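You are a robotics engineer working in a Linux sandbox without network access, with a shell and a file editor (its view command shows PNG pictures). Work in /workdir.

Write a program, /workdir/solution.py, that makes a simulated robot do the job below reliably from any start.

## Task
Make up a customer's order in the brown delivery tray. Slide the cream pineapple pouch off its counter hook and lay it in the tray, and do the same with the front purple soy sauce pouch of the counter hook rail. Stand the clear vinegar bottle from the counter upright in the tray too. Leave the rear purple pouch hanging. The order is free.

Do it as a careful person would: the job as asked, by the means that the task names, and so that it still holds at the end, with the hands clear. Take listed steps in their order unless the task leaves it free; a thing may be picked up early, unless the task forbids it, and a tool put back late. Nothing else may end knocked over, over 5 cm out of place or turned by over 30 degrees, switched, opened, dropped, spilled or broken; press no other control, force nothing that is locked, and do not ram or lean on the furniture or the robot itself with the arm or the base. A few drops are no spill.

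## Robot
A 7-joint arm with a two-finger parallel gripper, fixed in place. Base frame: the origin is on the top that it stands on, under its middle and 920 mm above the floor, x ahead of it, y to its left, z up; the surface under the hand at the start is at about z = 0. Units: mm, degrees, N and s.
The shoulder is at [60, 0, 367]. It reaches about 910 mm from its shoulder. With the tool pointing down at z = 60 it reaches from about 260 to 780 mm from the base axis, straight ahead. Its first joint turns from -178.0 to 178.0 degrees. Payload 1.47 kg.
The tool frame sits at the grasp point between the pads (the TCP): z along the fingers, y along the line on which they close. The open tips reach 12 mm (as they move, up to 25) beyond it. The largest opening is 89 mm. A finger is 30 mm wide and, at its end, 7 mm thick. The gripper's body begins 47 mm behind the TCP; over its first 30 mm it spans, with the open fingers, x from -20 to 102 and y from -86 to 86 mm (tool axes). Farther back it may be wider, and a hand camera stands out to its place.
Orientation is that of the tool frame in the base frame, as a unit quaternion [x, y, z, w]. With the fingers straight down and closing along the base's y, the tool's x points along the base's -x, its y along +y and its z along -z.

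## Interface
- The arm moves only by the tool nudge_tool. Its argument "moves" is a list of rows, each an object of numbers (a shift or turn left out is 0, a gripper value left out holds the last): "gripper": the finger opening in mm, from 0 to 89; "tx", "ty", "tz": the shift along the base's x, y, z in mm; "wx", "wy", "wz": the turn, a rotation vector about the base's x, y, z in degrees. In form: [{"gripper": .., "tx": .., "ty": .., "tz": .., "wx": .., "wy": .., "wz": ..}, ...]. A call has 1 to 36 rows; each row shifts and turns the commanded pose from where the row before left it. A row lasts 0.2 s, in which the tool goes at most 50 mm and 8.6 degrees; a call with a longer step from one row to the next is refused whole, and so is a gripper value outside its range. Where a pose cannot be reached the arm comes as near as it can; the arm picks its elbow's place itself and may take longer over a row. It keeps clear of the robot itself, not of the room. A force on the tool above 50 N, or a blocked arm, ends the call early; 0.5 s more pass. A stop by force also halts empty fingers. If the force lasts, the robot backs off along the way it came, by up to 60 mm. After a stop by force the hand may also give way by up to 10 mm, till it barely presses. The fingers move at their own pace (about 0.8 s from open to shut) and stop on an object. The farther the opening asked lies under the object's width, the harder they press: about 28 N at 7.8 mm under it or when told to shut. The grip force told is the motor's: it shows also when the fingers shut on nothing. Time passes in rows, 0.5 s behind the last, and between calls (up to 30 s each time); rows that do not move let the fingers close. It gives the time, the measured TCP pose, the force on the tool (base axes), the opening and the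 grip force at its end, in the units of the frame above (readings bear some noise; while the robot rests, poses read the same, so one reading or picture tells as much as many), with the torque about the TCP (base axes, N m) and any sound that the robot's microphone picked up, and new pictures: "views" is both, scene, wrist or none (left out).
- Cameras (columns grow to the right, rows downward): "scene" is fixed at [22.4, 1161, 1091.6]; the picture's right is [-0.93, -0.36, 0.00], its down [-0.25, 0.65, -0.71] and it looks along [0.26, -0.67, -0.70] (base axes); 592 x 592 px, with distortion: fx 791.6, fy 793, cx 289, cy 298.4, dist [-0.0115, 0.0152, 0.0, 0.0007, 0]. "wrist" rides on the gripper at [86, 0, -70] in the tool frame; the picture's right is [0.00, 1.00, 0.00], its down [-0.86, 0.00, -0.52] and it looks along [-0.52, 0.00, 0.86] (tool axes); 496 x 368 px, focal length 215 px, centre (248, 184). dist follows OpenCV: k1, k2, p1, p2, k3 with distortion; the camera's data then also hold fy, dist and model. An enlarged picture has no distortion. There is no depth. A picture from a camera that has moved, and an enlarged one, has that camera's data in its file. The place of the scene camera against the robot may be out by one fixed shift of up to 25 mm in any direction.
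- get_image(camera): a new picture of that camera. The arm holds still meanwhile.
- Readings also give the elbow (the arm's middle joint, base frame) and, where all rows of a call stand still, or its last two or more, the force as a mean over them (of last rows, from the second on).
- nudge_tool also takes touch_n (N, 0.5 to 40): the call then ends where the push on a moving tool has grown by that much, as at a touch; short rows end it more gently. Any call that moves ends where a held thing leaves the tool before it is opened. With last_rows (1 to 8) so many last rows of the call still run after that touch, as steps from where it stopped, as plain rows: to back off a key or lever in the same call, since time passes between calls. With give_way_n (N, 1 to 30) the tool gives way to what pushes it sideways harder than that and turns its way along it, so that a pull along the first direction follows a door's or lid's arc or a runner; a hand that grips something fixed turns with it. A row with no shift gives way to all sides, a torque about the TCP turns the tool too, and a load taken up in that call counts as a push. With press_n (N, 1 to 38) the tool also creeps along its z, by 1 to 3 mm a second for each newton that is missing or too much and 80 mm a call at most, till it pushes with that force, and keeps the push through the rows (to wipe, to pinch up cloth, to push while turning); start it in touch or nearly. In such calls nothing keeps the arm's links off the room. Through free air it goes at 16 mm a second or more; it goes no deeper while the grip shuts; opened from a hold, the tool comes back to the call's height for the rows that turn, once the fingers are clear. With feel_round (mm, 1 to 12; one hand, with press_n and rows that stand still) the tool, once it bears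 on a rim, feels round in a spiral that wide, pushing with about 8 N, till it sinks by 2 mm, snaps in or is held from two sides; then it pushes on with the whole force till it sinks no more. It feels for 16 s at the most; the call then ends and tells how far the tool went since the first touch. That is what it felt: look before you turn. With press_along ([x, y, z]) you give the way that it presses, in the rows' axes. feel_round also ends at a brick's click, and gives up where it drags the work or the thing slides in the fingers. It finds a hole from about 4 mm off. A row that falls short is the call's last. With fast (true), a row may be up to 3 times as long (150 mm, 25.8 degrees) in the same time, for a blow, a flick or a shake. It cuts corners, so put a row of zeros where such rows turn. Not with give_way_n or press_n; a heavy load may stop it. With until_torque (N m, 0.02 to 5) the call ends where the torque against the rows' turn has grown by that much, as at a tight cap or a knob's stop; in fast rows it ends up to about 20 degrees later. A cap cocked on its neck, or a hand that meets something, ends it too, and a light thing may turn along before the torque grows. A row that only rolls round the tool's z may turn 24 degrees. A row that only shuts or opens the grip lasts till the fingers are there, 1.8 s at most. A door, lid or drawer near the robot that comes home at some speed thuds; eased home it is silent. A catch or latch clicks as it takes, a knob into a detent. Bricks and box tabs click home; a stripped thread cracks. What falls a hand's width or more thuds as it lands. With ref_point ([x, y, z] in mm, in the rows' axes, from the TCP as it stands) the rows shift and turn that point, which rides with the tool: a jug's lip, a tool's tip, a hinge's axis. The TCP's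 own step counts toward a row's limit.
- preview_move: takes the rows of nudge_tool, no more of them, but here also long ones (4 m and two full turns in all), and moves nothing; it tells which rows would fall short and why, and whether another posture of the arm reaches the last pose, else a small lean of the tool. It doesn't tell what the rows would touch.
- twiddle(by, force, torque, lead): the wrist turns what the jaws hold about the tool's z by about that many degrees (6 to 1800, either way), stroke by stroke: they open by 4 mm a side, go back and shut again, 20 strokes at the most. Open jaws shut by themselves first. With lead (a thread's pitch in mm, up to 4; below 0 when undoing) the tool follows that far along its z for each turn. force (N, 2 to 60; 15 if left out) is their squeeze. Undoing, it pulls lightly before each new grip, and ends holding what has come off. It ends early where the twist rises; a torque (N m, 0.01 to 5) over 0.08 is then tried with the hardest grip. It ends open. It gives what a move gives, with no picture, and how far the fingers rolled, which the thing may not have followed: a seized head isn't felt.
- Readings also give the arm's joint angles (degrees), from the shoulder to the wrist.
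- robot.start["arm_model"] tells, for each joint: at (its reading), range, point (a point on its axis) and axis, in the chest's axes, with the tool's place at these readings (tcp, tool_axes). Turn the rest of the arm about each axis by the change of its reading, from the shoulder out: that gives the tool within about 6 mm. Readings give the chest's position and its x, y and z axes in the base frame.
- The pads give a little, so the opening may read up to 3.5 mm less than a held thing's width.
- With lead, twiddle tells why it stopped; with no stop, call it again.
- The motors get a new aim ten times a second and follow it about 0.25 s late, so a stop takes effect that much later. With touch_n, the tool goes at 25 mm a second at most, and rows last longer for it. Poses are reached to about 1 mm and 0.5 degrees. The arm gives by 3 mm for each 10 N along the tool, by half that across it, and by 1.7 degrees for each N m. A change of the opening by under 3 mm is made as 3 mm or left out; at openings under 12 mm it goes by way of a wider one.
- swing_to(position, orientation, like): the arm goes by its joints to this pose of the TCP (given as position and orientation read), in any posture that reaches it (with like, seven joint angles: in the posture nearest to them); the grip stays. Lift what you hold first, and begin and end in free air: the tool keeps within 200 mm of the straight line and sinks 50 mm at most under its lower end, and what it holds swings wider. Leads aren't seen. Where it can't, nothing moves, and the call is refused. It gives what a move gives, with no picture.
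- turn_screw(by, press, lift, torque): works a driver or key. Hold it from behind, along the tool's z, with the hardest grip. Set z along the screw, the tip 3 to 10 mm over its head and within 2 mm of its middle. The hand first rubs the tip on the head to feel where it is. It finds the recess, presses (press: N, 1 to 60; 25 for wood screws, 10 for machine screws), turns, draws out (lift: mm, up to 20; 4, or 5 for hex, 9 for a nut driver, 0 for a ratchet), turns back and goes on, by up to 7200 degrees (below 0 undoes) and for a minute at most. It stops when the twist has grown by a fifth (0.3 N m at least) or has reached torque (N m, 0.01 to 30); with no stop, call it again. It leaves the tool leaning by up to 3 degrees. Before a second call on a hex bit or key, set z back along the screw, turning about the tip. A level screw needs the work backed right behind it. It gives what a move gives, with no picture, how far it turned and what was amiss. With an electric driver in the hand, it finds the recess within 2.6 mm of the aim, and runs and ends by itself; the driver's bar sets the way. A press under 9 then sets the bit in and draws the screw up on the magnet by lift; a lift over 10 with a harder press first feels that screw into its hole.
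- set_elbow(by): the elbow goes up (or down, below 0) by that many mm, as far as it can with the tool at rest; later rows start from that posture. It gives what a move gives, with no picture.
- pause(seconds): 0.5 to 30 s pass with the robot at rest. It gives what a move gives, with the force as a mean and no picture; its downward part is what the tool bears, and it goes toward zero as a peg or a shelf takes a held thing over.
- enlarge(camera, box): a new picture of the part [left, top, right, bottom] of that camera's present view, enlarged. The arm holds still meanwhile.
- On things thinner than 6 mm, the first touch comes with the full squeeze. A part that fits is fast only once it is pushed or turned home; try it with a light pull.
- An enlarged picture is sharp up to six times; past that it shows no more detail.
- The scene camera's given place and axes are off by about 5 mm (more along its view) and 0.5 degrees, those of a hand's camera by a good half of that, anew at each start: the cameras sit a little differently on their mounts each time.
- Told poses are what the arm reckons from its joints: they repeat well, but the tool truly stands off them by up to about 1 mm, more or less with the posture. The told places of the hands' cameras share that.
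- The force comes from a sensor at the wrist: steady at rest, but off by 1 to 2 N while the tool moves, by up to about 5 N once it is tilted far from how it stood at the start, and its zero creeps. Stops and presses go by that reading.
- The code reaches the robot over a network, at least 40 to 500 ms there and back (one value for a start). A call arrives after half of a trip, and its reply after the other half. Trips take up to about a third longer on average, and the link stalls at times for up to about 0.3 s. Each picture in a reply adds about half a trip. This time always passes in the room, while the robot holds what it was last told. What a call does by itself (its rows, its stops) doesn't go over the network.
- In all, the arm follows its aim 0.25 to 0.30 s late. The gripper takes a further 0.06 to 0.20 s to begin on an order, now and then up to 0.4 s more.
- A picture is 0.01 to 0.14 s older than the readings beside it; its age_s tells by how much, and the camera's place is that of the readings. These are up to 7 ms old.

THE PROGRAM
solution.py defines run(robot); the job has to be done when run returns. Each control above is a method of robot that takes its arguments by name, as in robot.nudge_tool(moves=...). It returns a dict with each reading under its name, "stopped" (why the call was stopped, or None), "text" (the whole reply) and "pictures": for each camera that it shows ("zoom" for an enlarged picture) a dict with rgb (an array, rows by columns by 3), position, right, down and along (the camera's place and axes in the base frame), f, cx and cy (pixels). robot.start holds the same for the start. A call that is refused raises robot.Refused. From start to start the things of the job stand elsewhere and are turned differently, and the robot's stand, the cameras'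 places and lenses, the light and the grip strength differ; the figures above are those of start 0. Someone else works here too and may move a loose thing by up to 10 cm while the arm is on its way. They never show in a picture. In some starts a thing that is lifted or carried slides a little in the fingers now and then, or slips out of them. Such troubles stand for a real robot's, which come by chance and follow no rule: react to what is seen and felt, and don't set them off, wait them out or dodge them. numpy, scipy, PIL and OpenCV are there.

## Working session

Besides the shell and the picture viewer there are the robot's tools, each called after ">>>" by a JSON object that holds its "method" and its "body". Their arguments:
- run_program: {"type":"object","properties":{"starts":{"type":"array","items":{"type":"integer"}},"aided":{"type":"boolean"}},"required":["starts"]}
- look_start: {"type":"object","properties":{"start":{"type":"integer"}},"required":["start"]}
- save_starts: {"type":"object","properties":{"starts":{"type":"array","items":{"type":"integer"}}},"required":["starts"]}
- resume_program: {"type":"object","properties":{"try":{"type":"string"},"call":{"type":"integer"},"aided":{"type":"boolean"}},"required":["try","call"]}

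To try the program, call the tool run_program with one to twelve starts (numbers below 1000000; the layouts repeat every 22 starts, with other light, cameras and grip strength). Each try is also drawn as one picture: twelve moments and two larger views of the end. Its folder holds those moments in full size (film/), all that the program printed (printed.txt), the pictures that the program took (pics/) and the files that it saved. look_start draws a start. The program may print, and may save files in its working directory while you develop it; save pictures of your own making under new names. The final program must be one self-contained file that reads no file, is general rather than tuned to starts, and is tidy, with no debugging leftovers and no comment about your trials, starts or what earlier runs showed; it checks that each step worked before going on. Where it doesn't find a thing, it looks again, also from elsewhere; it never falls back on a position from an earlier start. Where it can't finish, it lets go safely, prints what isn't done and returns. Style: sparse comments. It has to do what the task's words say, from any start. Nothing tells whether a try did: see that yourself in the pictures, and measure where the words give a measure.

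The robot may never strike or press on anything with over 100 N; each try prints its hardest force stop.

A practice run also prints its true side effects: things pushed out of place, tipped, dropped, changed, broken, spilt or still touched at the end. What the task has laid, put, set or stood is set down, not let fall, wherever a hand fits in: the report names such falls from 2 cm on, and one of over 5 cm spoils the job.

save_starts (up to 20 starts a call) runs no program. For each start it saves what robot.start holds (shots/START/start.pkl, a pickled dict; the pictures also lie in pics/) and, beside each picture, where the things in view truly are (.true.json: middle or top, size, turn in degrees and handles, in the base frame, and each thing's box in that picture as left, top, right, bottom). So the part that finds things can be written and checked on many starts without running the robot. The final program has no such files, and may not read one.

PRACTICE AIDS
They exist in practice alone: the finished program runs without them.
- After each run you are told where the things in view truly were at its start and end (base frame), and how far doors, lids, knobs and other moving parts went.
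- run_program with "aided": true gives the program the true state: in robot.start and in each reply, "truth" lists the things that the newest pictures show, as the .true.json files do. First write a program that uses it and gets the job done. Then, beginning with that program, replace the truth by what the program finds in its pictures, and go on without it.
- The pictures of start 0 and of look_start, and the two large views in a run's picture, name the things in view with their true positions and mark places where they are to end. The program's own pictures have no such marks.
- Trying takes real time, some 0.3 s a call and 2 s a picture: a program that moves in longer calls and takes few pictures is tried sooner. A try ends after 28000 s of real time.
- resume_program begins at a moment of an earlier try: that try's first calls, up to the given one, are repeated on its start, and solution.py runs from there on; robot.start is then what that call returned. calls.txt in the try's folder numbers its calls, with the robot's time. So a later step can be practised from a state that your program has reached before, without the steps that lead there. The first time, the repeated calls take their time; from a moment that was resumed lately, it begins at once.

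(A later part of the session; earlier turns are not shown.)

```bash
cd /workdir && ls && wc -l src/*.py && cat tmp/build.sh && cat src/a_geom.py src/b_model.py
```

```text
__pycache__
pics
runs
shots
solution.py
src
start0
tmp
  103 src/a_geom.py
  127 src/b_model.py
  278 src/c2_sight.py
   91 src/c_world.py
  339 src/d_plan.py
  103 src/e_arm.py
  352 src/f_job.py
 1393 total
#!/bin/bash
cd /workdir; cat src/a_geom.py src/b_model.py src/c_world.py src/c2_sight.py src/d_plan.py src/e_arm.py src/f_job.py tmp/dev.py "$@" > solution.py; python3 -m py_compile solution.py
"""Makes up the order: the vinegar bottle, the front soy pouch and the pineapple pouch go into the tray."""
from collections import Counter
from itertools import islice, product

import cv2
import numpy as np
from scipy import ndimage, optimize
from scipy.sparse import csgraph
from scipy.spatial.transform import Rotation

UP = np.array([0.0, 0.0, 1.0])


class Trouble(Exception):
    """A step did not work."""


# ---------------------------------------------------------------- geometry

def unit(v):
    v = np.asarray(v, float)
    return v / np.linalg.norm(v, axis=-1, keepdims=True)


def heading(degrees):
    return np.array([np.cos(np.radians(degrees)), np.sin(np.radians(degrees)), 0.0])


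def azimuth(v):
    return np.degrees(np.arctan2(v[1], v[0]))


def turn(axis, degrees):
    return Rotation.from_rotvec(unit(axis) * np.radians(degrees)).as_matrix()


def axes(z, y):
    z = unit(z)
    y = unit(y - z * np.dot(y, z))
    return np.column_stack([np.cross(y, z), y, z])


def pose(position, rotation=None):
    T = np.zeros(np.shape(position)[:-1] + (4, 4)) + np.eye(4)
    T[..., :3, 3] = position
    if rotation is not None:
        T[..., :3, :3] = rotation
    return T


def shifted(T, by):
    T = T.copy()
    T[..., :3, 3] += by
    return T


def apply(T, points):
    return np.asarray(points, float) @ np.swapaxes(T[..., :3, :3], -1, -2) + (
        T[:3, 3] if T.ndim == 2 else T[..., None, :3, 3])


def difference(A, B):
    """Shift (mm) and rotation vector (rad), in base axes, that take pose A to pose B."""
    R = B[..., :3, :3] @ np.swapaxes(A[..., :3, :3], -1, -2)
    return B[..., :3, 3] - A[..., :3, 3], Rotation.from_matrix(R).as_rotvec()


def between(A, B, share):
    shift, spin = difference(A, B)
    T = shifted(A, shift * share)
    T[..., :3, :3] = Rotation.from_rotvec(spin * share).as_matrix() @ A[..., :3, :3]
    return T


def box(T, half, radius=0.0):
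    """An obstacle: a box with half sizes `half` at pose T, grown by `radius`."""
    return T, np.asarray(half, float), radius


def rod(a, b, radius):
    a, b = np.asarray(a, float), np.asarray(b, float)
    return box(pose((a + b) / 2, axes(b - a, np.array([0.3, 0.8, 0.1]))), (0, 0, np.linalg.norm(b - a) / 2), radius)


def gap(balls, radii, obstacles):
    """Least distance from each set of balls to the obstacles."""
    least = np.full(balls.shape[:-2], 1e3)
    for T, half, radius in obstacles:
        d = np.abs((balls - T[:3, 3]) @ T[:3, :3]) - half
        outside = np.maximum(d, 0)
        distance = np.sqrt(np.einsum('...i,...i', outside, outside)) - radius - radii
        least = np.minimum(least, distance.min(-1))
    return least


def corners_of(xs, ys, zs):
    return np.array(list(product(xs, ys, zs)), float)


def ball_grid(xs, ys, zs, radius):
    return np.array([(x, y, z, radius) for x, y, z in product(xs, ys, zs)], float)


# ---------------------------------------------------------------- model of the robot

CAMERA_IN_TOOL = pose((86, 0, -70), axes((-0.5165, 0, 0.8563), np.array([-0.8563, 0, -0.5165])))
ROBOT_POLE = rod((-100, 172, 100), (-100, 172, 1000), 45)
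ROBOT_STAND = [box(pose((0, 48, 50)), (142, 192, 52)), ROBOT_POLE, rod((60, 0, 100), (60, 0, 370), 68)]


def tip_reach(opening):
    """How far the finger tips stand beyond the TCP."""
    return 25 - 13 * (opening / 89) ** 2.2


def finger_balls(opening):
    y, z = opening / 2, tip_reach(opening)
    return np.vstack([ball_grid((-10, 0, 10), (-y - 3.5, y + 3.5), (z - 4,), 4.5),
                      ball_grid((-8, 8), (-y - 6, y + 6), (z - 17, z - 31), 8)])


def hand_balls(opening):
    y, z = opening / 2, tip_reach(opening)
    wide = 39 + 0.4 * opening
    return np.vstack([ball_grid((0,), (-y - 10, y + 10), (z - 49,), 15),
                      ball_grid((0,), (-wide, wide), (z - 73, z - 85), 14),
                      ball_grid((0,), (-32, 0, 32), (-70,), 22),
                      ball_grid((-6, 6), (-22, 22), (-95, -124), 31),
                      [(-40, 0, -105, 22), (92, 0, -76, 25), (66, 0, -106, 14), (48, 0, -124, 16),
                       (0, 0, -165, 46), (0, -50, -168, 16)]])


class Model:
    """Kinematics and a ball model of the arm; works on whole batches of postures (radians)."""

    def __init__(self, start):
        m = start['arm_model']
        chest = np.array(start['chest position'])
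        self.limits = np.radians(m['range'])
        self.axis, self.point = unit(m['axis']), np.array(m['point']) + chest
        tool = pose(m['tcp'] + chest, Rotation.from_matrix(np.array(m['tool_axes']).T).as_matrix())
        # Re-express the chain about the posture with all joints at zero.
        straight = self.links(-np.radians(m['at']))
        self.tool = straight[6] @ tool
        self.point = np.array([apply(T, p) for T, p in zip(straight, self.point)])
        self.axis = np.array([T[:3, :3] @ a for T, a in zip(straight, self.axis)])
        shoulder, elbow, wrist, flange = self.point[[1, 3, 5, 6]]
        self.arm_balls = [(1, shoulder + (0, 0, 110), 80), (1, shoulder + (0, 0, 190), 62),
                          (2, elbow - (25, 0, 40), 66), (3, elbow + (0, 35, 0), 62), (3, elbow - (0, 35, 0), 62),
                          (3, wrist - (-15, 0, 285), 68), (3, wrist - (0, 0, 220), 52),
                          (4, wrist - (0, 0, 160), 50), (4, wrist - (0, 30, 118), 48),
                          (4, wrist - (0, 62, 65), 40), (4, wrist - (0, 52, 0), 44),
                          (5, wrist + (0, 8, 0), 50), (5, flange - (0, 0, 98), 48), (5, flange - (0, 0, 55), 46)]

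    def links(self, q):
        q = np.asarray(q, float)
        T, chain = np.eye(4), []
        for i, (axis, point) in enumerate(zip(self.axis, self.point)):
            K = np.cross(np.eye(3), axis)
            angle = q[..., i, None, None]
            step = np.zeros(q.shape[:-1] + (4, 4))
            step[..., :3, :3] = np.eye(3) + np.sin(angle) * K + (1 - np.cos(angle)) * (K @ K)
            step[..., :3, 3] = point - step[..., :3, :3] @ point
            step[..., 3, 3] = 1
            T = T @ step
            chain.append(T)
        return chain

    def tcp(self, q):
        return self.links(q)[6] @ self.tool

    def solve(self, goal, q, rounds):
        """Least-norm steps toward the goal poses, as the arm itself takes them."""
        for k in range(rounds + 1):
            chain = self.links(q)
            T = chain[6] @ self.tool
            shift, spin = difference(T, goal)
            error = np.concatenate([shift / 300, spin], -1)
            if k == rounds:
                return q, np.linalg.norm(error, axis=-1) < 0.004
            axis = np.stack([L[:, :3, :3] @ a for L, a in zip(chain, self.axis)], 1)
            point = np.stack([L[:, :3, :3] @ p + L[:, :3, 3] for L, p in zip(chain, self.point)], 1)
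            J = np.concatenate([np.cross(axis, T[:, None, :3, 3] - point) / 300, axis], -1)
            step = (J @ np.linalg.solve(np.swapaxes(J, 1, 2) @ J + 1e-3 * np.eye(6), error[..., None]))[..., 0]
            step /= np.maximum(1, np.abs(step).max(-1, keepdims=True) / 0.35)
            q = np.clip(q + step, *self.limits.T)

    def postures(self, goals):
        """Elbow-up postures that reach the goals: (index of the goal, posture)."""
        wrist = goals[:, :3, 3] - 247 * goals[:, :3, 2] - self.point[1]
        reach = np.clip(np.linalg.norm(wrist, axis=1), 200, 620)
        seeds = []
        for swivel in (-0.7, 0, 0.7):
            q = np.zeros((len(goals), 7))
            inner = np.arccos(reach / 650)
            q[:, 0] = np.arctan2(wrist[:, 1], wrist[:, 0]) - 0.8 * swivel
            q[:, 1] = np.arctan2(np.hypot(wrist[:, 0], wrist[:, 1]), wrist[:, 2]) - inner - 0.18
            q[:, 2] = swivel
            q[:, 3] = 2 * inner + 0.4
            M = np.swapaxes(self.links(q)[3][:, :3, :3], 1, 2) @ goals[:, :3, :3] @ self.tool[:3, :3].T
            q[:, 4] = np.arctan2(M[:, 1, 2], M[:, 0, 2])
            q[:, 5] = np.arccos(np.clip(M[:, 2, 2], -1, 1))
            q[:, 6] = np.arctan2(M[:, 2, 1], -M[:, 2, 0])
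            seeds.append(np.clip(q, *self.limits.T))
        index = np.tile(np.arange(len(goals)), len(seeds))
        q, reached = self.solve(goals[index], np.vstack(seeds), 12)
        return index[reached], q[reached]

    def comfort(self, q):
        """Degrees to the nearest joint limit or singular posture, where the arm's path is hard to foresee."""
        spare = np.minimum(q - self.limits[:, 0], self.limits[:, 1] - q).min(-1)
        shoulder, wrist = (np.hypot(q[..., i], np.cos(q[..., j])) for i, j in ((1, 2), (5, 4)))
        return np.degrees(np.min([spare, q[..., 3] - 0.5, q[..., 5] - 0.12, shoulder - 0.45, wrist - 0.3], 0))

    def clearance(self, q, opening, obstacles, load=None, near=()):
        """Least gap of the robot and its load to the obstacles; the fingers and load may touch those in `near`."""
        chain = self.links(q)
        T = chain[6] @ self.tool
        arm = np.stack([chain[i][..., :3, :3] @ p + chain[i][..., :3, 3] for i, p, _ in self.arm_balls], -2)
        arm_radii = np.array([r for _, _, r in self.arm_balls], float)
        hand, ends = hand_balls(opening), finger_balls(opening)
        if load is not None:
            ends = np.vstack([ends, load])
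        everything = list(obstacles) + list(near)
        return np.min([gap(arm, arm_radii + 8, everything + [ROBOT_POLE]),
                       gap(arm[..., 7:, :], arm_radii[7:], ROBOT_STAND),
                       gap(apply(T, hand[:, :3]), hand[:, 3], everything + ROBOT_STAND),
                       gap(apply(T, ends[:, :3]), ends[:, 3], list(obstacles) + ROBOT_STAND)], 0)
```

```bash
cd /workdir && cat src/c_world.py src/c2_sight.py
```

```text
# ---------------------------------------------------------------- the things and where they are

TRAY_HALF, TRAY_RIM, TRAY_FLOOR = np.array([117.5, 235.0]), 40.0, 4.0
BOTTLE_RADIUS, CAP_MIDDLE, CAP_WIDTH = 34.5, 183.5, 31.0
BAR_LOW, BAR_HIGH, BAR_THICK, POST, WALL = 285.0, 315.0, 7.0, 362.5, 92.0
# A hook's root, bend and tip, from the spot on the counter under its root.
WIRE = np.array([(0, 0, 283), (-172, 0, 291.4), (-187.8, 0, 302)], float)
OUTWARD = unit(WIRE[1] - WIRE[0])
HOOK_STAND_OFF, POUCH_PITCH = 12.0, 35.0
# Pouch axes: x through it, y across, z toward its top, a thin flap from z = fold on. It hangs rolled about x.
POUCHES = {'soy': dict(half=np.array([13, 43, 92.5]), hole=np.array([0, -35, 85.0]), fold=37.0, roll=-18.0, sag=0.3),
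           'pineapple': dict(half=np.array([11, 52.5, 75]), hole=np.array([0, 0, 68.0]), fold=30.0, roll=0.0, sag=0.18)}


def on_hook(name, out):
    """The pose, in its hook's axes, of a pouch that hangs `out` mm from the root."""
    R = turn((1, 0, 0), POUCHES[name]['roll'])
    return pose(WIRE[0] + out * OUTWARD - R @ POUCHES[name]['hole'], R)


def pouch_box(name, T):
    half = POUCHES[name]['half']
    return box(T, half - half[0], half[0])


def pouch_balls(name, T):
    thick, wide, high = POUCHES[name]['half']
    balls = ball_grid((0,), np.linspace(8 - wide, wide - 8, 4), np.linspace(8 - high, high - 8, 6), thick)
    return np.column_stack([apply(T, balls[:, :3]), balls[:, 3]])


def bottle_balls(T):
    balls = np.array([(0, 0, z, BOTTLE_RADIUS + 1) for z in (35, 60, 90, 120)]
                     + [(*(26 * heading(a)[:2]), 9, 9) for a in range(0, 360, 45)])
    return np.column_stack([apply(T, balls[:, :3]), balls[:, 3]])


class World:
    """What is known of the counter. The rail's x points to the window, its y along the bar."""

    def __init__(self):
        self.rail = self.tray = self.bottle = self.rear = None
        self.hooks, self.hanging, self.lying = {}, {}, {}

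    def fixtures(self):
        def block(x, y, z):
            low, high = np.array([x, y, z], float).T
            return box(self.rail @ pose((low + high) / 2), (high - low) / 2)

        found = [block((-900, 200), (-1300, 1300), (-100, 0)), block((WALL, 300), (-1300, 1300), (0, 1500)),
                 block((0, BAR_THICK), (-POST - 20, POST + 20), (BAR_LOW, BAR_HIGH))]
        for side in (-1, 1):
            found.append(block((3, 33), (side * POST - 14, side * POST + 14), (0, BAR_HIGH + 6)))
            # Past the rail's ends the counter isn't surveyed: the arm stays high there.
            beyond = sorted((side * (POST + 235), side * 1300))
            found += [block((-720, WALL), beyond, (0, 190)), block((-40, WALL), beyond, (0, 600))]
        for hook in self.hooks.values():
            root, bend, tip = apply(hook, WIRE)
            found += [rod(root, bend, 3), rod(bend, tip, 3), box(hook @ pose(WIRE[0] + (7, 0, 12)), (12, 16, 35))]
        if len(self.hooks) < len(POUCHES):
            found.append(block((-230, 0), (-POST, POST), (0, WIRE[2, 2])))
        return found

    def rim(self):
        x, y = TRAY_HALF - 3
        return ([box(self.tray @ pose((s * x, 0, TRAY_RIM / 2)), (3, y, TRAY_RIM / 2)) for s in (-1, 1)]
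                + [box(self.tray @ pose((0, s * y, TRAY_RIM / 2)), (x, 3, TRAY_RIM / 2)) for s in (-1, 1)]
                + [box(self.tray, (x, y, TRAY_FLOOR))])

    def thing(self, name):
        if name == 'bottle' and self.bottle is not None:
            return [rod(apply(self.bottle, 30 * UP), apply(self.bottle, 122 * UP), BOTTLE_RADIUS + 3),
                    rod(apply(self.bottle, 150 * UP), apply(self.bottle, 180 * UP), 22)]
        if name == 'rear' and self.rear is not None:
            return [pouch_box('soy', self.rear)]
        return [pouch_box(name, place[name]) for place in (self.hanging, self.lying) if name in place]

    def obstacles(self, *but):
        things = [b for name in ('bottle', 'rear', *POUCHES) if name not in but for b in self.thing(name)]
        return self.fixtures() + self.rim() + things

    def in_tray(self, points):
        """How far the points lie inside the tray's walls."""
        local = apply(np.linalg.inv(self.tray), points)
        return (TRAY_HALF - 6 - np.abs(local[..., :2])).min(-1)

    def delivered(self, name):
        T = self.bottle if name == 'bottle' else self.lying.get(name)
        return T is not None and self.in_tray(T[:3, 3]) > 22


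# ---------------------------------------------------------------- seeing

CAP_RIMS = np.array([CAP_WIDTH / 2 * heading(a) + z * UP for a, z in product(range(0, 360, 20), (-8.5, 8.5))])
SEEN = dict(distant_rail=0.23, rail=0.18, tray=0.25, cap=0.5, pouch=0.33, wire=0.18, lying=0.4)


def ramp(value, zero, one):
    return np.clip((value - zero) / (one - zero), 0, 1)


def white_balance(rgb):
    """Gains that give the picture's greyish parts the counter's warm grey."""
    usable = rgb[(rgb.max(2) > 60) & (rgb.max(2) < 245)][::5]
    gain = np.ones(3)
    for _ in range(4):
        tint = usable * gain / (usable * gain).max(1, keepdims=True)
        greys = tint[tint.min(1) > 0.68]
        if len(greys) > 400:
            gain *= (1, 0.93, 0.865) / np.median(greys, 0)
    return gain / gain.min()


def colour_maps(rgb):
    """How well each pixel fits the colours of the things."""
    hue, sat, value = cv2.split(cv2.cvtColor(rgb / 259, cv2.COLOR_RGB2HSV))
    hue, light = (hue + 60) % 360 - 60, value / np.percentile(value, 60)

    def hues(low, high, soft=4):
        return ramp(hue, low - soft, low) * ramp(hue, high + soft, high)

    green = cv2.GaussianBlur(np.log(rgb) @ np.float32([-0.6, 1, -0.4]), (0, 0), 0.8)
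    ridges = cv2.morphologyEx(np.log(rgb.min(2)), cv2.MORPH_TOPHAT, np.ones((9, 9), np.uint8))
    red_to_blue, blue_to_green = rgb[..., 0] / rgb[..., 2], rgb[..., 2] / rgb[..., 1]
    vivid, clipped = ramp(sat, 0.58, 0.72), ramp(value, 0.94, 0.99)
    reddish = ramp(green, -0.05, -0.14) * ramp(blue_to_green, 0.74, 0.84) * ramp(red_to_blue, 1.0, 1.15)
    return {'rail': ramp(green, 0.01, 0.06) * ramp(light, 0.95, 0.7) * ramp(red_to_blue, 1.55, 1.35),
            'tray': hues(21, 39) * ramp(sat, 0.33, 0.42) * ramp(sat, 0.85, 0.75),
            'cap': (hues(44 - 5 * vivid, 66) * ramp(sat + 0.25 * ramp(value, 0.85, 0.97), 0.38, 0.5)
                    * ramp(light + 0.3 * vivid, 0.5, 0.7)),
            'soy': reddish,
            'lying soy': reddish * ramp(hue, 8, 3),
            'pineapple': hues(2, 17) * ramp(sat, 0.38, 0.5) * ramp(light, 0.4, 0.6),
            'lying pineapple': hues(8, 17 + 6 * clipped, 3) * ramp(sat, 0.26, 0.34) * ramp(light, 0.5, 0.7),
            'cream': hues(31, 70, 8) * ramp(sat, 0.18, 0.28),
            'dark': ramp(np.log(value), 0, -3),
            'wire': ramp(ridges, 0.03, 0.5) * ramp(sat, 0.35, 0.2)}


class View:
    def __init__(self, picture, gain=None):
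        self.camera = pose(picture['position'], np.column_stack([picture[k] for k in ('right', 'down', 'along')]))
        self.focal = np.array([picture['f'], picture.get('fy', picture['f'])])
        self.centre = np.array([picture['cx'], picture['cy']]) - 0.5
        rgb = np.ascontiguousarray(picture['rgb'])
        if picture.get('dist') is not None:
            K = np.array([[self.focal[0], 0, self.centre[0]], [0, self.focal[1], self.centre[1]], [0, 0, 1]])
            rgb = cv2.undistort(rgb, K, np.array(picture['dist'], float))
        rgb = cv2.GaussianBlur(rgb.astype(np.float32), (0, 0), 0.7) + 4
        self.gain = white_balance(rgb) if gain is None else gain
        self.maps, self.blurred = colour_maps(np.minimum(rgb * self.gain, 259).astype(np.float32)), {}

    def project(self, points):
        local = (points - self.camera[:3, 3]) @ self.camera[:3, :3]
        return self.centre + self.focal * local[..., :2] / np.maximum(local[..., 2:], 1e-3)

    def on_plane(self, pixel, height):
        ray = self.camera[:3, :3] @ (*((pixel - self.centre) / self.focal), 1)
        return self.camera[:3, 3] + ray * (height - self.camera[2, 3]) / min(ray[2], -1e-3)

    def sample(self, colour, points, blur):
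        """The colour map's values where the points appear; nan outside the picture."""
        if (colour, blur) not in self.blurred:
            self.blurred[colour, blur] = cv2.GaussianBlur(self.maps[colour], (0, 0), blur)
        pixels = np.moveaxis(self.project(points)[..., ::-1], -1, 0)
        return ndimage.map_coordinates(self.blurred[colour, blur], pixels, order=1, cval=np.nan)


# A pattern is a list of parts (view, colour, points that show the colour, points that don't), in a thing's axes.

def pairs(view, colour, points, *offsets):
    points = np.asarray(points, float)
    return view, colour, np.vstack([points] * len(offsets)), np.vstack([points + by for by in offsets])


def outline(view, colour, T, corners, *margins):
    """The colour shows just inside the outline of a convex thing at about T, and not just outside."""
    eye = apply(np.linalg.inv(T), view.camera[:3, 3])
    rays = unit(corners - eye) @ axes(corners.mean(0) - eye, np.array([0.3, 0.8, 0.1]))
    ring = corners[cv2.convexHull(np.float32(rays[:, :2] / (1 + rays[:, 2:])), returnPoints=False)[:, 0]]
    on, off = [], []
    for (a, b), margin in product(zip(ring, np.roll(ring, -1, 0)), margins):
        out = unit(np.cross(b - a, a - eye))
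        out *= margin * np.sign(out @ (a - corners.mean(0)))
        edge = np.linspace(a, b, int(np.linalg.norm(b - a) / np.ptp(corners, axis=0).max() * 10) + 3)[1:-1]
        on.append(edge - out)
        off.append(edge + out)
    return view, colour, np.vstack(on), np.vstack(off)


def contrast(pattern, T, blur=0.8):
    """How well the pattern fits at the poses T, from -1 to 1."""
    return np.mean([np.nan_to_num(view.sample(colour, apply(T, on), blur) - view.sample(colour, apply(T, off), blur)).mean(-1)
                    for view, colour, on, off in pattern], 0)


def search(score, centre, span, count=1500):
    """The best values within the span about the centre, and their score."""
    rng = np.random.default_rng(0)
    centre, span = np.asarray(centre, float), np.asarray(span, float)
    pool = centre + span * rng.uniform(-1, 1, (count, len(span)))
    step = 1.5 * span / count ** (1 / np.count_nonzero(span))
    for _ in range(9):
        marks = np.concatenate([score(pool[k:k + 4000]) for k in range(0, len(pool), 4000)])
        best = pool[np.argsort(-marks)[:20]]
        moved = np.repeat(best, 15, 0) + step * rng.normal(size=(300, len(span)))
        pool, step = np.vstack([best, np.clip(moved, centre - span, centre + span)]), 0.65 * step
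    return best[0], marks.max()


def level_poses(values):
    """Poses on the counter from rows of x, y and yaw."""
    values = np.asarray(values, float)
    T = pose(values * (1, 1, 0))
    T[..., :3, :3] = Rotation.from_rotvec(np.radians(values[..., 2:]) * UP).as_matrix()
    return T


def refine(pattern, T, span, blur=0.8, count=1500):
    """The pose within a span of x, y and yaw about T where the pattern fits best, and how well."""
    values, mark = search(lambda v: contrast(pattern, T @ level_poses(v), blur), (0, 0, 0), span, count)
    return T @ level_poses(values), mark


def mount_error(views):
    """The shift, in its own axes, that puts the hand camera where it sees the wide open fingers as it does."""
    fingers = [apply(np.linalg.inv(CAMERA_IN_TOOL), corners_of((-14, 14), (44.5 * side, 51 * side), (-22, 11)))
               for side in (-1, 1)]
    patterns = [[outline(view, 'dark', view.camera, finger, 0.8) for finger in fingers] for view in views]
    return pose(search(lambda by: sum(contrast(pattern, view.camera @ pose(-by)) for view, pattern in zip(views, patterns)),
                       (0, 0, 0), (7, 7, 7), 4000)[0])


def rail_pattern(view, margin):
    bar = [(BAR_THICK / 2, y, (BAR_LOW + BAR_HIGH) / 2) for y in np.linspace(-POST, POST, 14)]
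    posts = [(17, side * POST, z) for side, z in product((-1, 1), range(50, 251, 50))]
    return [pairs(view, 'rail', bar, *(0.7 * margin * corners_of((-1, 1), (0,), (-1, 1)))),
            pairs(view, 'rail', posts, *(margin * heading(a) for a in range(0, 360, 90)))]


def follow_rail(view, T):
    T, _ = refine(rail_pattern(view, 50), T, (70, 70, 8), 3)
    return refine(rail_pattern(view, 26), T, (20, 20, 3), 1.5)


def find_rail(view, tray):
    """The rail has the tray and the robot before it; in doubt, it is taken to run alongside the tray."""
    def placed(v):
        return pose(tray[:3, 3]) @ level_poses(v * (0, 0, 1)) @ level_poses(v * (1, 1, 0))

    def doubt(T):
        base = np.linalg.inv(T)
        return (base[..., 0, 3] > -200) + np.abs((base @ tray)[..., (0, 1), (1, 3)]) @ (0.12, 0.0002)

    pattern = rail_pattern(view, 60)
    leads = [search(lambda v: contrast(pattern, placed(v), 4) - doubt(placed(v)), centre, (120, 130, 15), 1200)
             for centre in product((250, 490), (-250, 0, 250), range(0, 360, 30))]
    fits = [follow_rail(view, placed(values)) for values, _ in sorted(leads, key=lambda lead: -lead[1])[:8]]
    return max(fits, key=lambda fit: fit[1] - doubt(fit[0]))


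def fit_rail(view, T):
    T, mark = follow_rail(view, refine(rail_pattern(view, 70), T, (250, 350, 30), 5, 30000)[0])
    parts = [corners_of((0, BAR_THICK), (-POST - 12, POST + 12), (BAR_LOW, BAR_HIGH))]
    for y in (-POST, POST):
        parts += [corners_of((6, 31), (y - 12.5, y + 12.5), (30, BAR_LOW)), corners_of((-24, 60), (y - 25, y + 25), (0, 4))]
    return refine([outline(view, 'rail', T, part, 4, 9) for part in parts], T, (20, 20, 3), 1.0)[0], mark


def tray_pattern(view, T, *margins):
    x, y = TRAY_HALF
    return [outline(view, 'tray', T, corners_of((-x, x), (-y, y), (0, TRAY_RIM)), *margins)]


def find_tray(view):
    x, y = TRAY_HALF - 50
    edges = [(np.linspace((side * x, -y, 20), (side * x, y, 20), 8), (side * 100, 0, 0)) for side in (-1, 1)]
    edges += [(np.linspace((-x, side * y, 20), (x, side * y, 20), 5), (0, side * 100, 0)) for side in (-1, 1)]
    T, _ = refine([pairs(view, 'tray', *edge) for edge in edges], pose((100, 0, 0)), (800, 900, 90), 5, 30000)
    return fit_tray(view, T, 50)


def fit_tray(view, T, reach):
    T, _ = refine(tray_pattern(view, T, 12, 30), T, (reach, reach, reach / 4), 2, 6000)
    return refine(tray_pattern(view, T, 3, 7), T, (20, 20, 4))


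def cap_pattern(view, cap):
    margin = max(2, 1.5 * np.linalg.norm(cap - view.camera[:3, 3]) / view.focal[0])
    return [outline(view, 'cap', pose(cap), CAP_RIMS, margin, 2 * margin)]


def find_cap(view, height, near, reach):
    """The middle of a yellow cap that stands at this height within reach of `near`, or None."""
    mask = cv2.morphologyEx((view.maps['cap'] > 0.4).astype(np.uint8), cv2.MORPH_CLOSE, np.ones((3, 3), np.uint8))
    best, found = SEEN['cap'], None
    for contour in cv2.findContours(mask, cv2.RETR_EXTERNAL, cv2.CHAIN_APPROX_SIMPLE)[0]:
        m = cv2.moments(cv2.convexHull(contour))
        if m['m00'] < 20:
            continue
        cap = view.on_plane(np.array([m['m10'], m['m01']]) / m['m00'], height)
        expected = cv2.contourArea(cv2.convexHull(np.float32(view.project(cap + CAP_RIMS))))
        if np.linalg.norm((cap - near)[:2]) < reach and 0.45 * expected < m['m00'] < 1.7 * expected:
            T, mark = refine(cap_pattern(view, cap), pose(cap), (10, 10, 0), count=300)
            if mark > best:
                best, found = mark, T[:3, 3]
    return found


def print_pattern(view, name, T, margin):
    """The print on the front of a pouch at T: the soy's purple and cream halves, the pineapple's orange top."""
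    across = np.array([0, margin, 0])
    if name == 'soy':
        seam = np.array([(-12 + max(z, 0) ** 2 / 750, 4, z) for z in range(-50, 81, 10)])
        parts = [('soy', seam + across, seam - across), ('cream', seam - across, seam + across)]
    else:
        band = np.array([(-1, y, 65) for y in range(-45, 46, 10)])
        ends = corners_of((-1,), (-1, 1), range(58, 73, 3))
        below = band - (2, 0, 12 + margin)
        parts = [('pineapple', band, below), ('cream', below, band), ('pineapple', band, band + (10 + margin) * UP),
                 ('pineapple', ends * (1, 51 - margin, 1), ends * (1, 54 + margin, 1))]
    return [(view, colour, apply(T, on), apply(T, off)) for colour, on, off in parts]


def find_hook(view, rail, name):
    """The pose of the hook that a pouch hangs on, or None."""
    middle = rail @ pose((-HOOK_STAND_OFF, 0, 0))
    T, mark = refine(print_pattern(view, name, on_hook(name, 85), 12), middle, (80, POST, 0), 1.5, 5000)
    x, y, _ = apply(np.linalg.inv(middle), T[:3, 3])
    return fit_hook(view, middle @ pose((0, y, 0)), 85 - x, (4, 35, 1)) if mark > SEEN['pouch'] else None


def fit_hook(view, hook, out, span):
    shaft, end = np.linspace(WIRE[0] + out * OUTWARD, WIRE[1], 14), np.linspace(WIRE[1], WIRE[2], 5)[:-1]
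    pattern = [pairs(view, 'wire', np.vstack([shaft, end, end]), (0, 5, 0), (0, -5, 0), (0, 0, 5), (0, 0, -5))]
    hook, mark = refine(pattern, refine(pattern, hook, span, 1.5, 3000)[0], (3, 3, 1))
    return hook if mark > SEEN['wire'] else None


def fit_pouch(view, hook, name):
    """How far out on its hook the foremost pouch hangs, and whether one shows at all."""
    pattern = [part for margin in (3, 7) for part in print_pattern(view, name, on_hook(name, 0), margin)]
    (out,), mark = search(lambda outs: contrast(pattern, hook @ pose(outs * OUTWARD), 1.5), [95], [85], 200)
    return out, mark > SEEN['pouch']


def find_lying(view, name, T, span):
    """The pose of a pouch that lies within a span of x and y about T, and how well its colours fit.

    It may lie on either face, and its flap may be tucked under it.
    """
    thick, wide, high = POUCHES[name]['half']
    points = np.random.default_rng(0).uniform(-1, 1, (3000, 3)) * (0, wide + 16, high + 16)
    _, y, z = points.T
    front = (y > 4) | (z < -68) if name == 'soy' else np.abs(z) > 55
    label = (np.abs(y + 15) < 20) & (np.abs(z + 6) < 40)
    colour, fits = f'lying {name}', []
    for (face, printed), top in product(((1, front), (-1, ~label)), (high, POUCHES[name]['fold'] + 10)):
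        flat = pose((0, 0, thick), turn((0, 1, 0), 90 * face))
        whole = (np.abs(y) < wide) & (-high < z) & (z < top)
        within, beyond, coloured, plain = (apply(flat, points[part][:160])
                                           for part in (whole, ~whole & (z < top + 16), whole & printed, whole & ~printed))
        pattern = [(view, colour, coloured, beyond), (view, colour, coloured, plain), (view, 'tray', beyond, within)]
        sparse = [(*part[:2], part[2][:25], part[3][:25]) for part in pattern]
        found, mark = refine(pattern, refine(sparse, T, (*span, 180), 3, 12000)[0], (25, 25, 15), count=500)
        fits.append((mark, found @ flat, contrast(pattern[:2], found)))
    return max(fits, key=lambda fit: fit[0])[1:]
```

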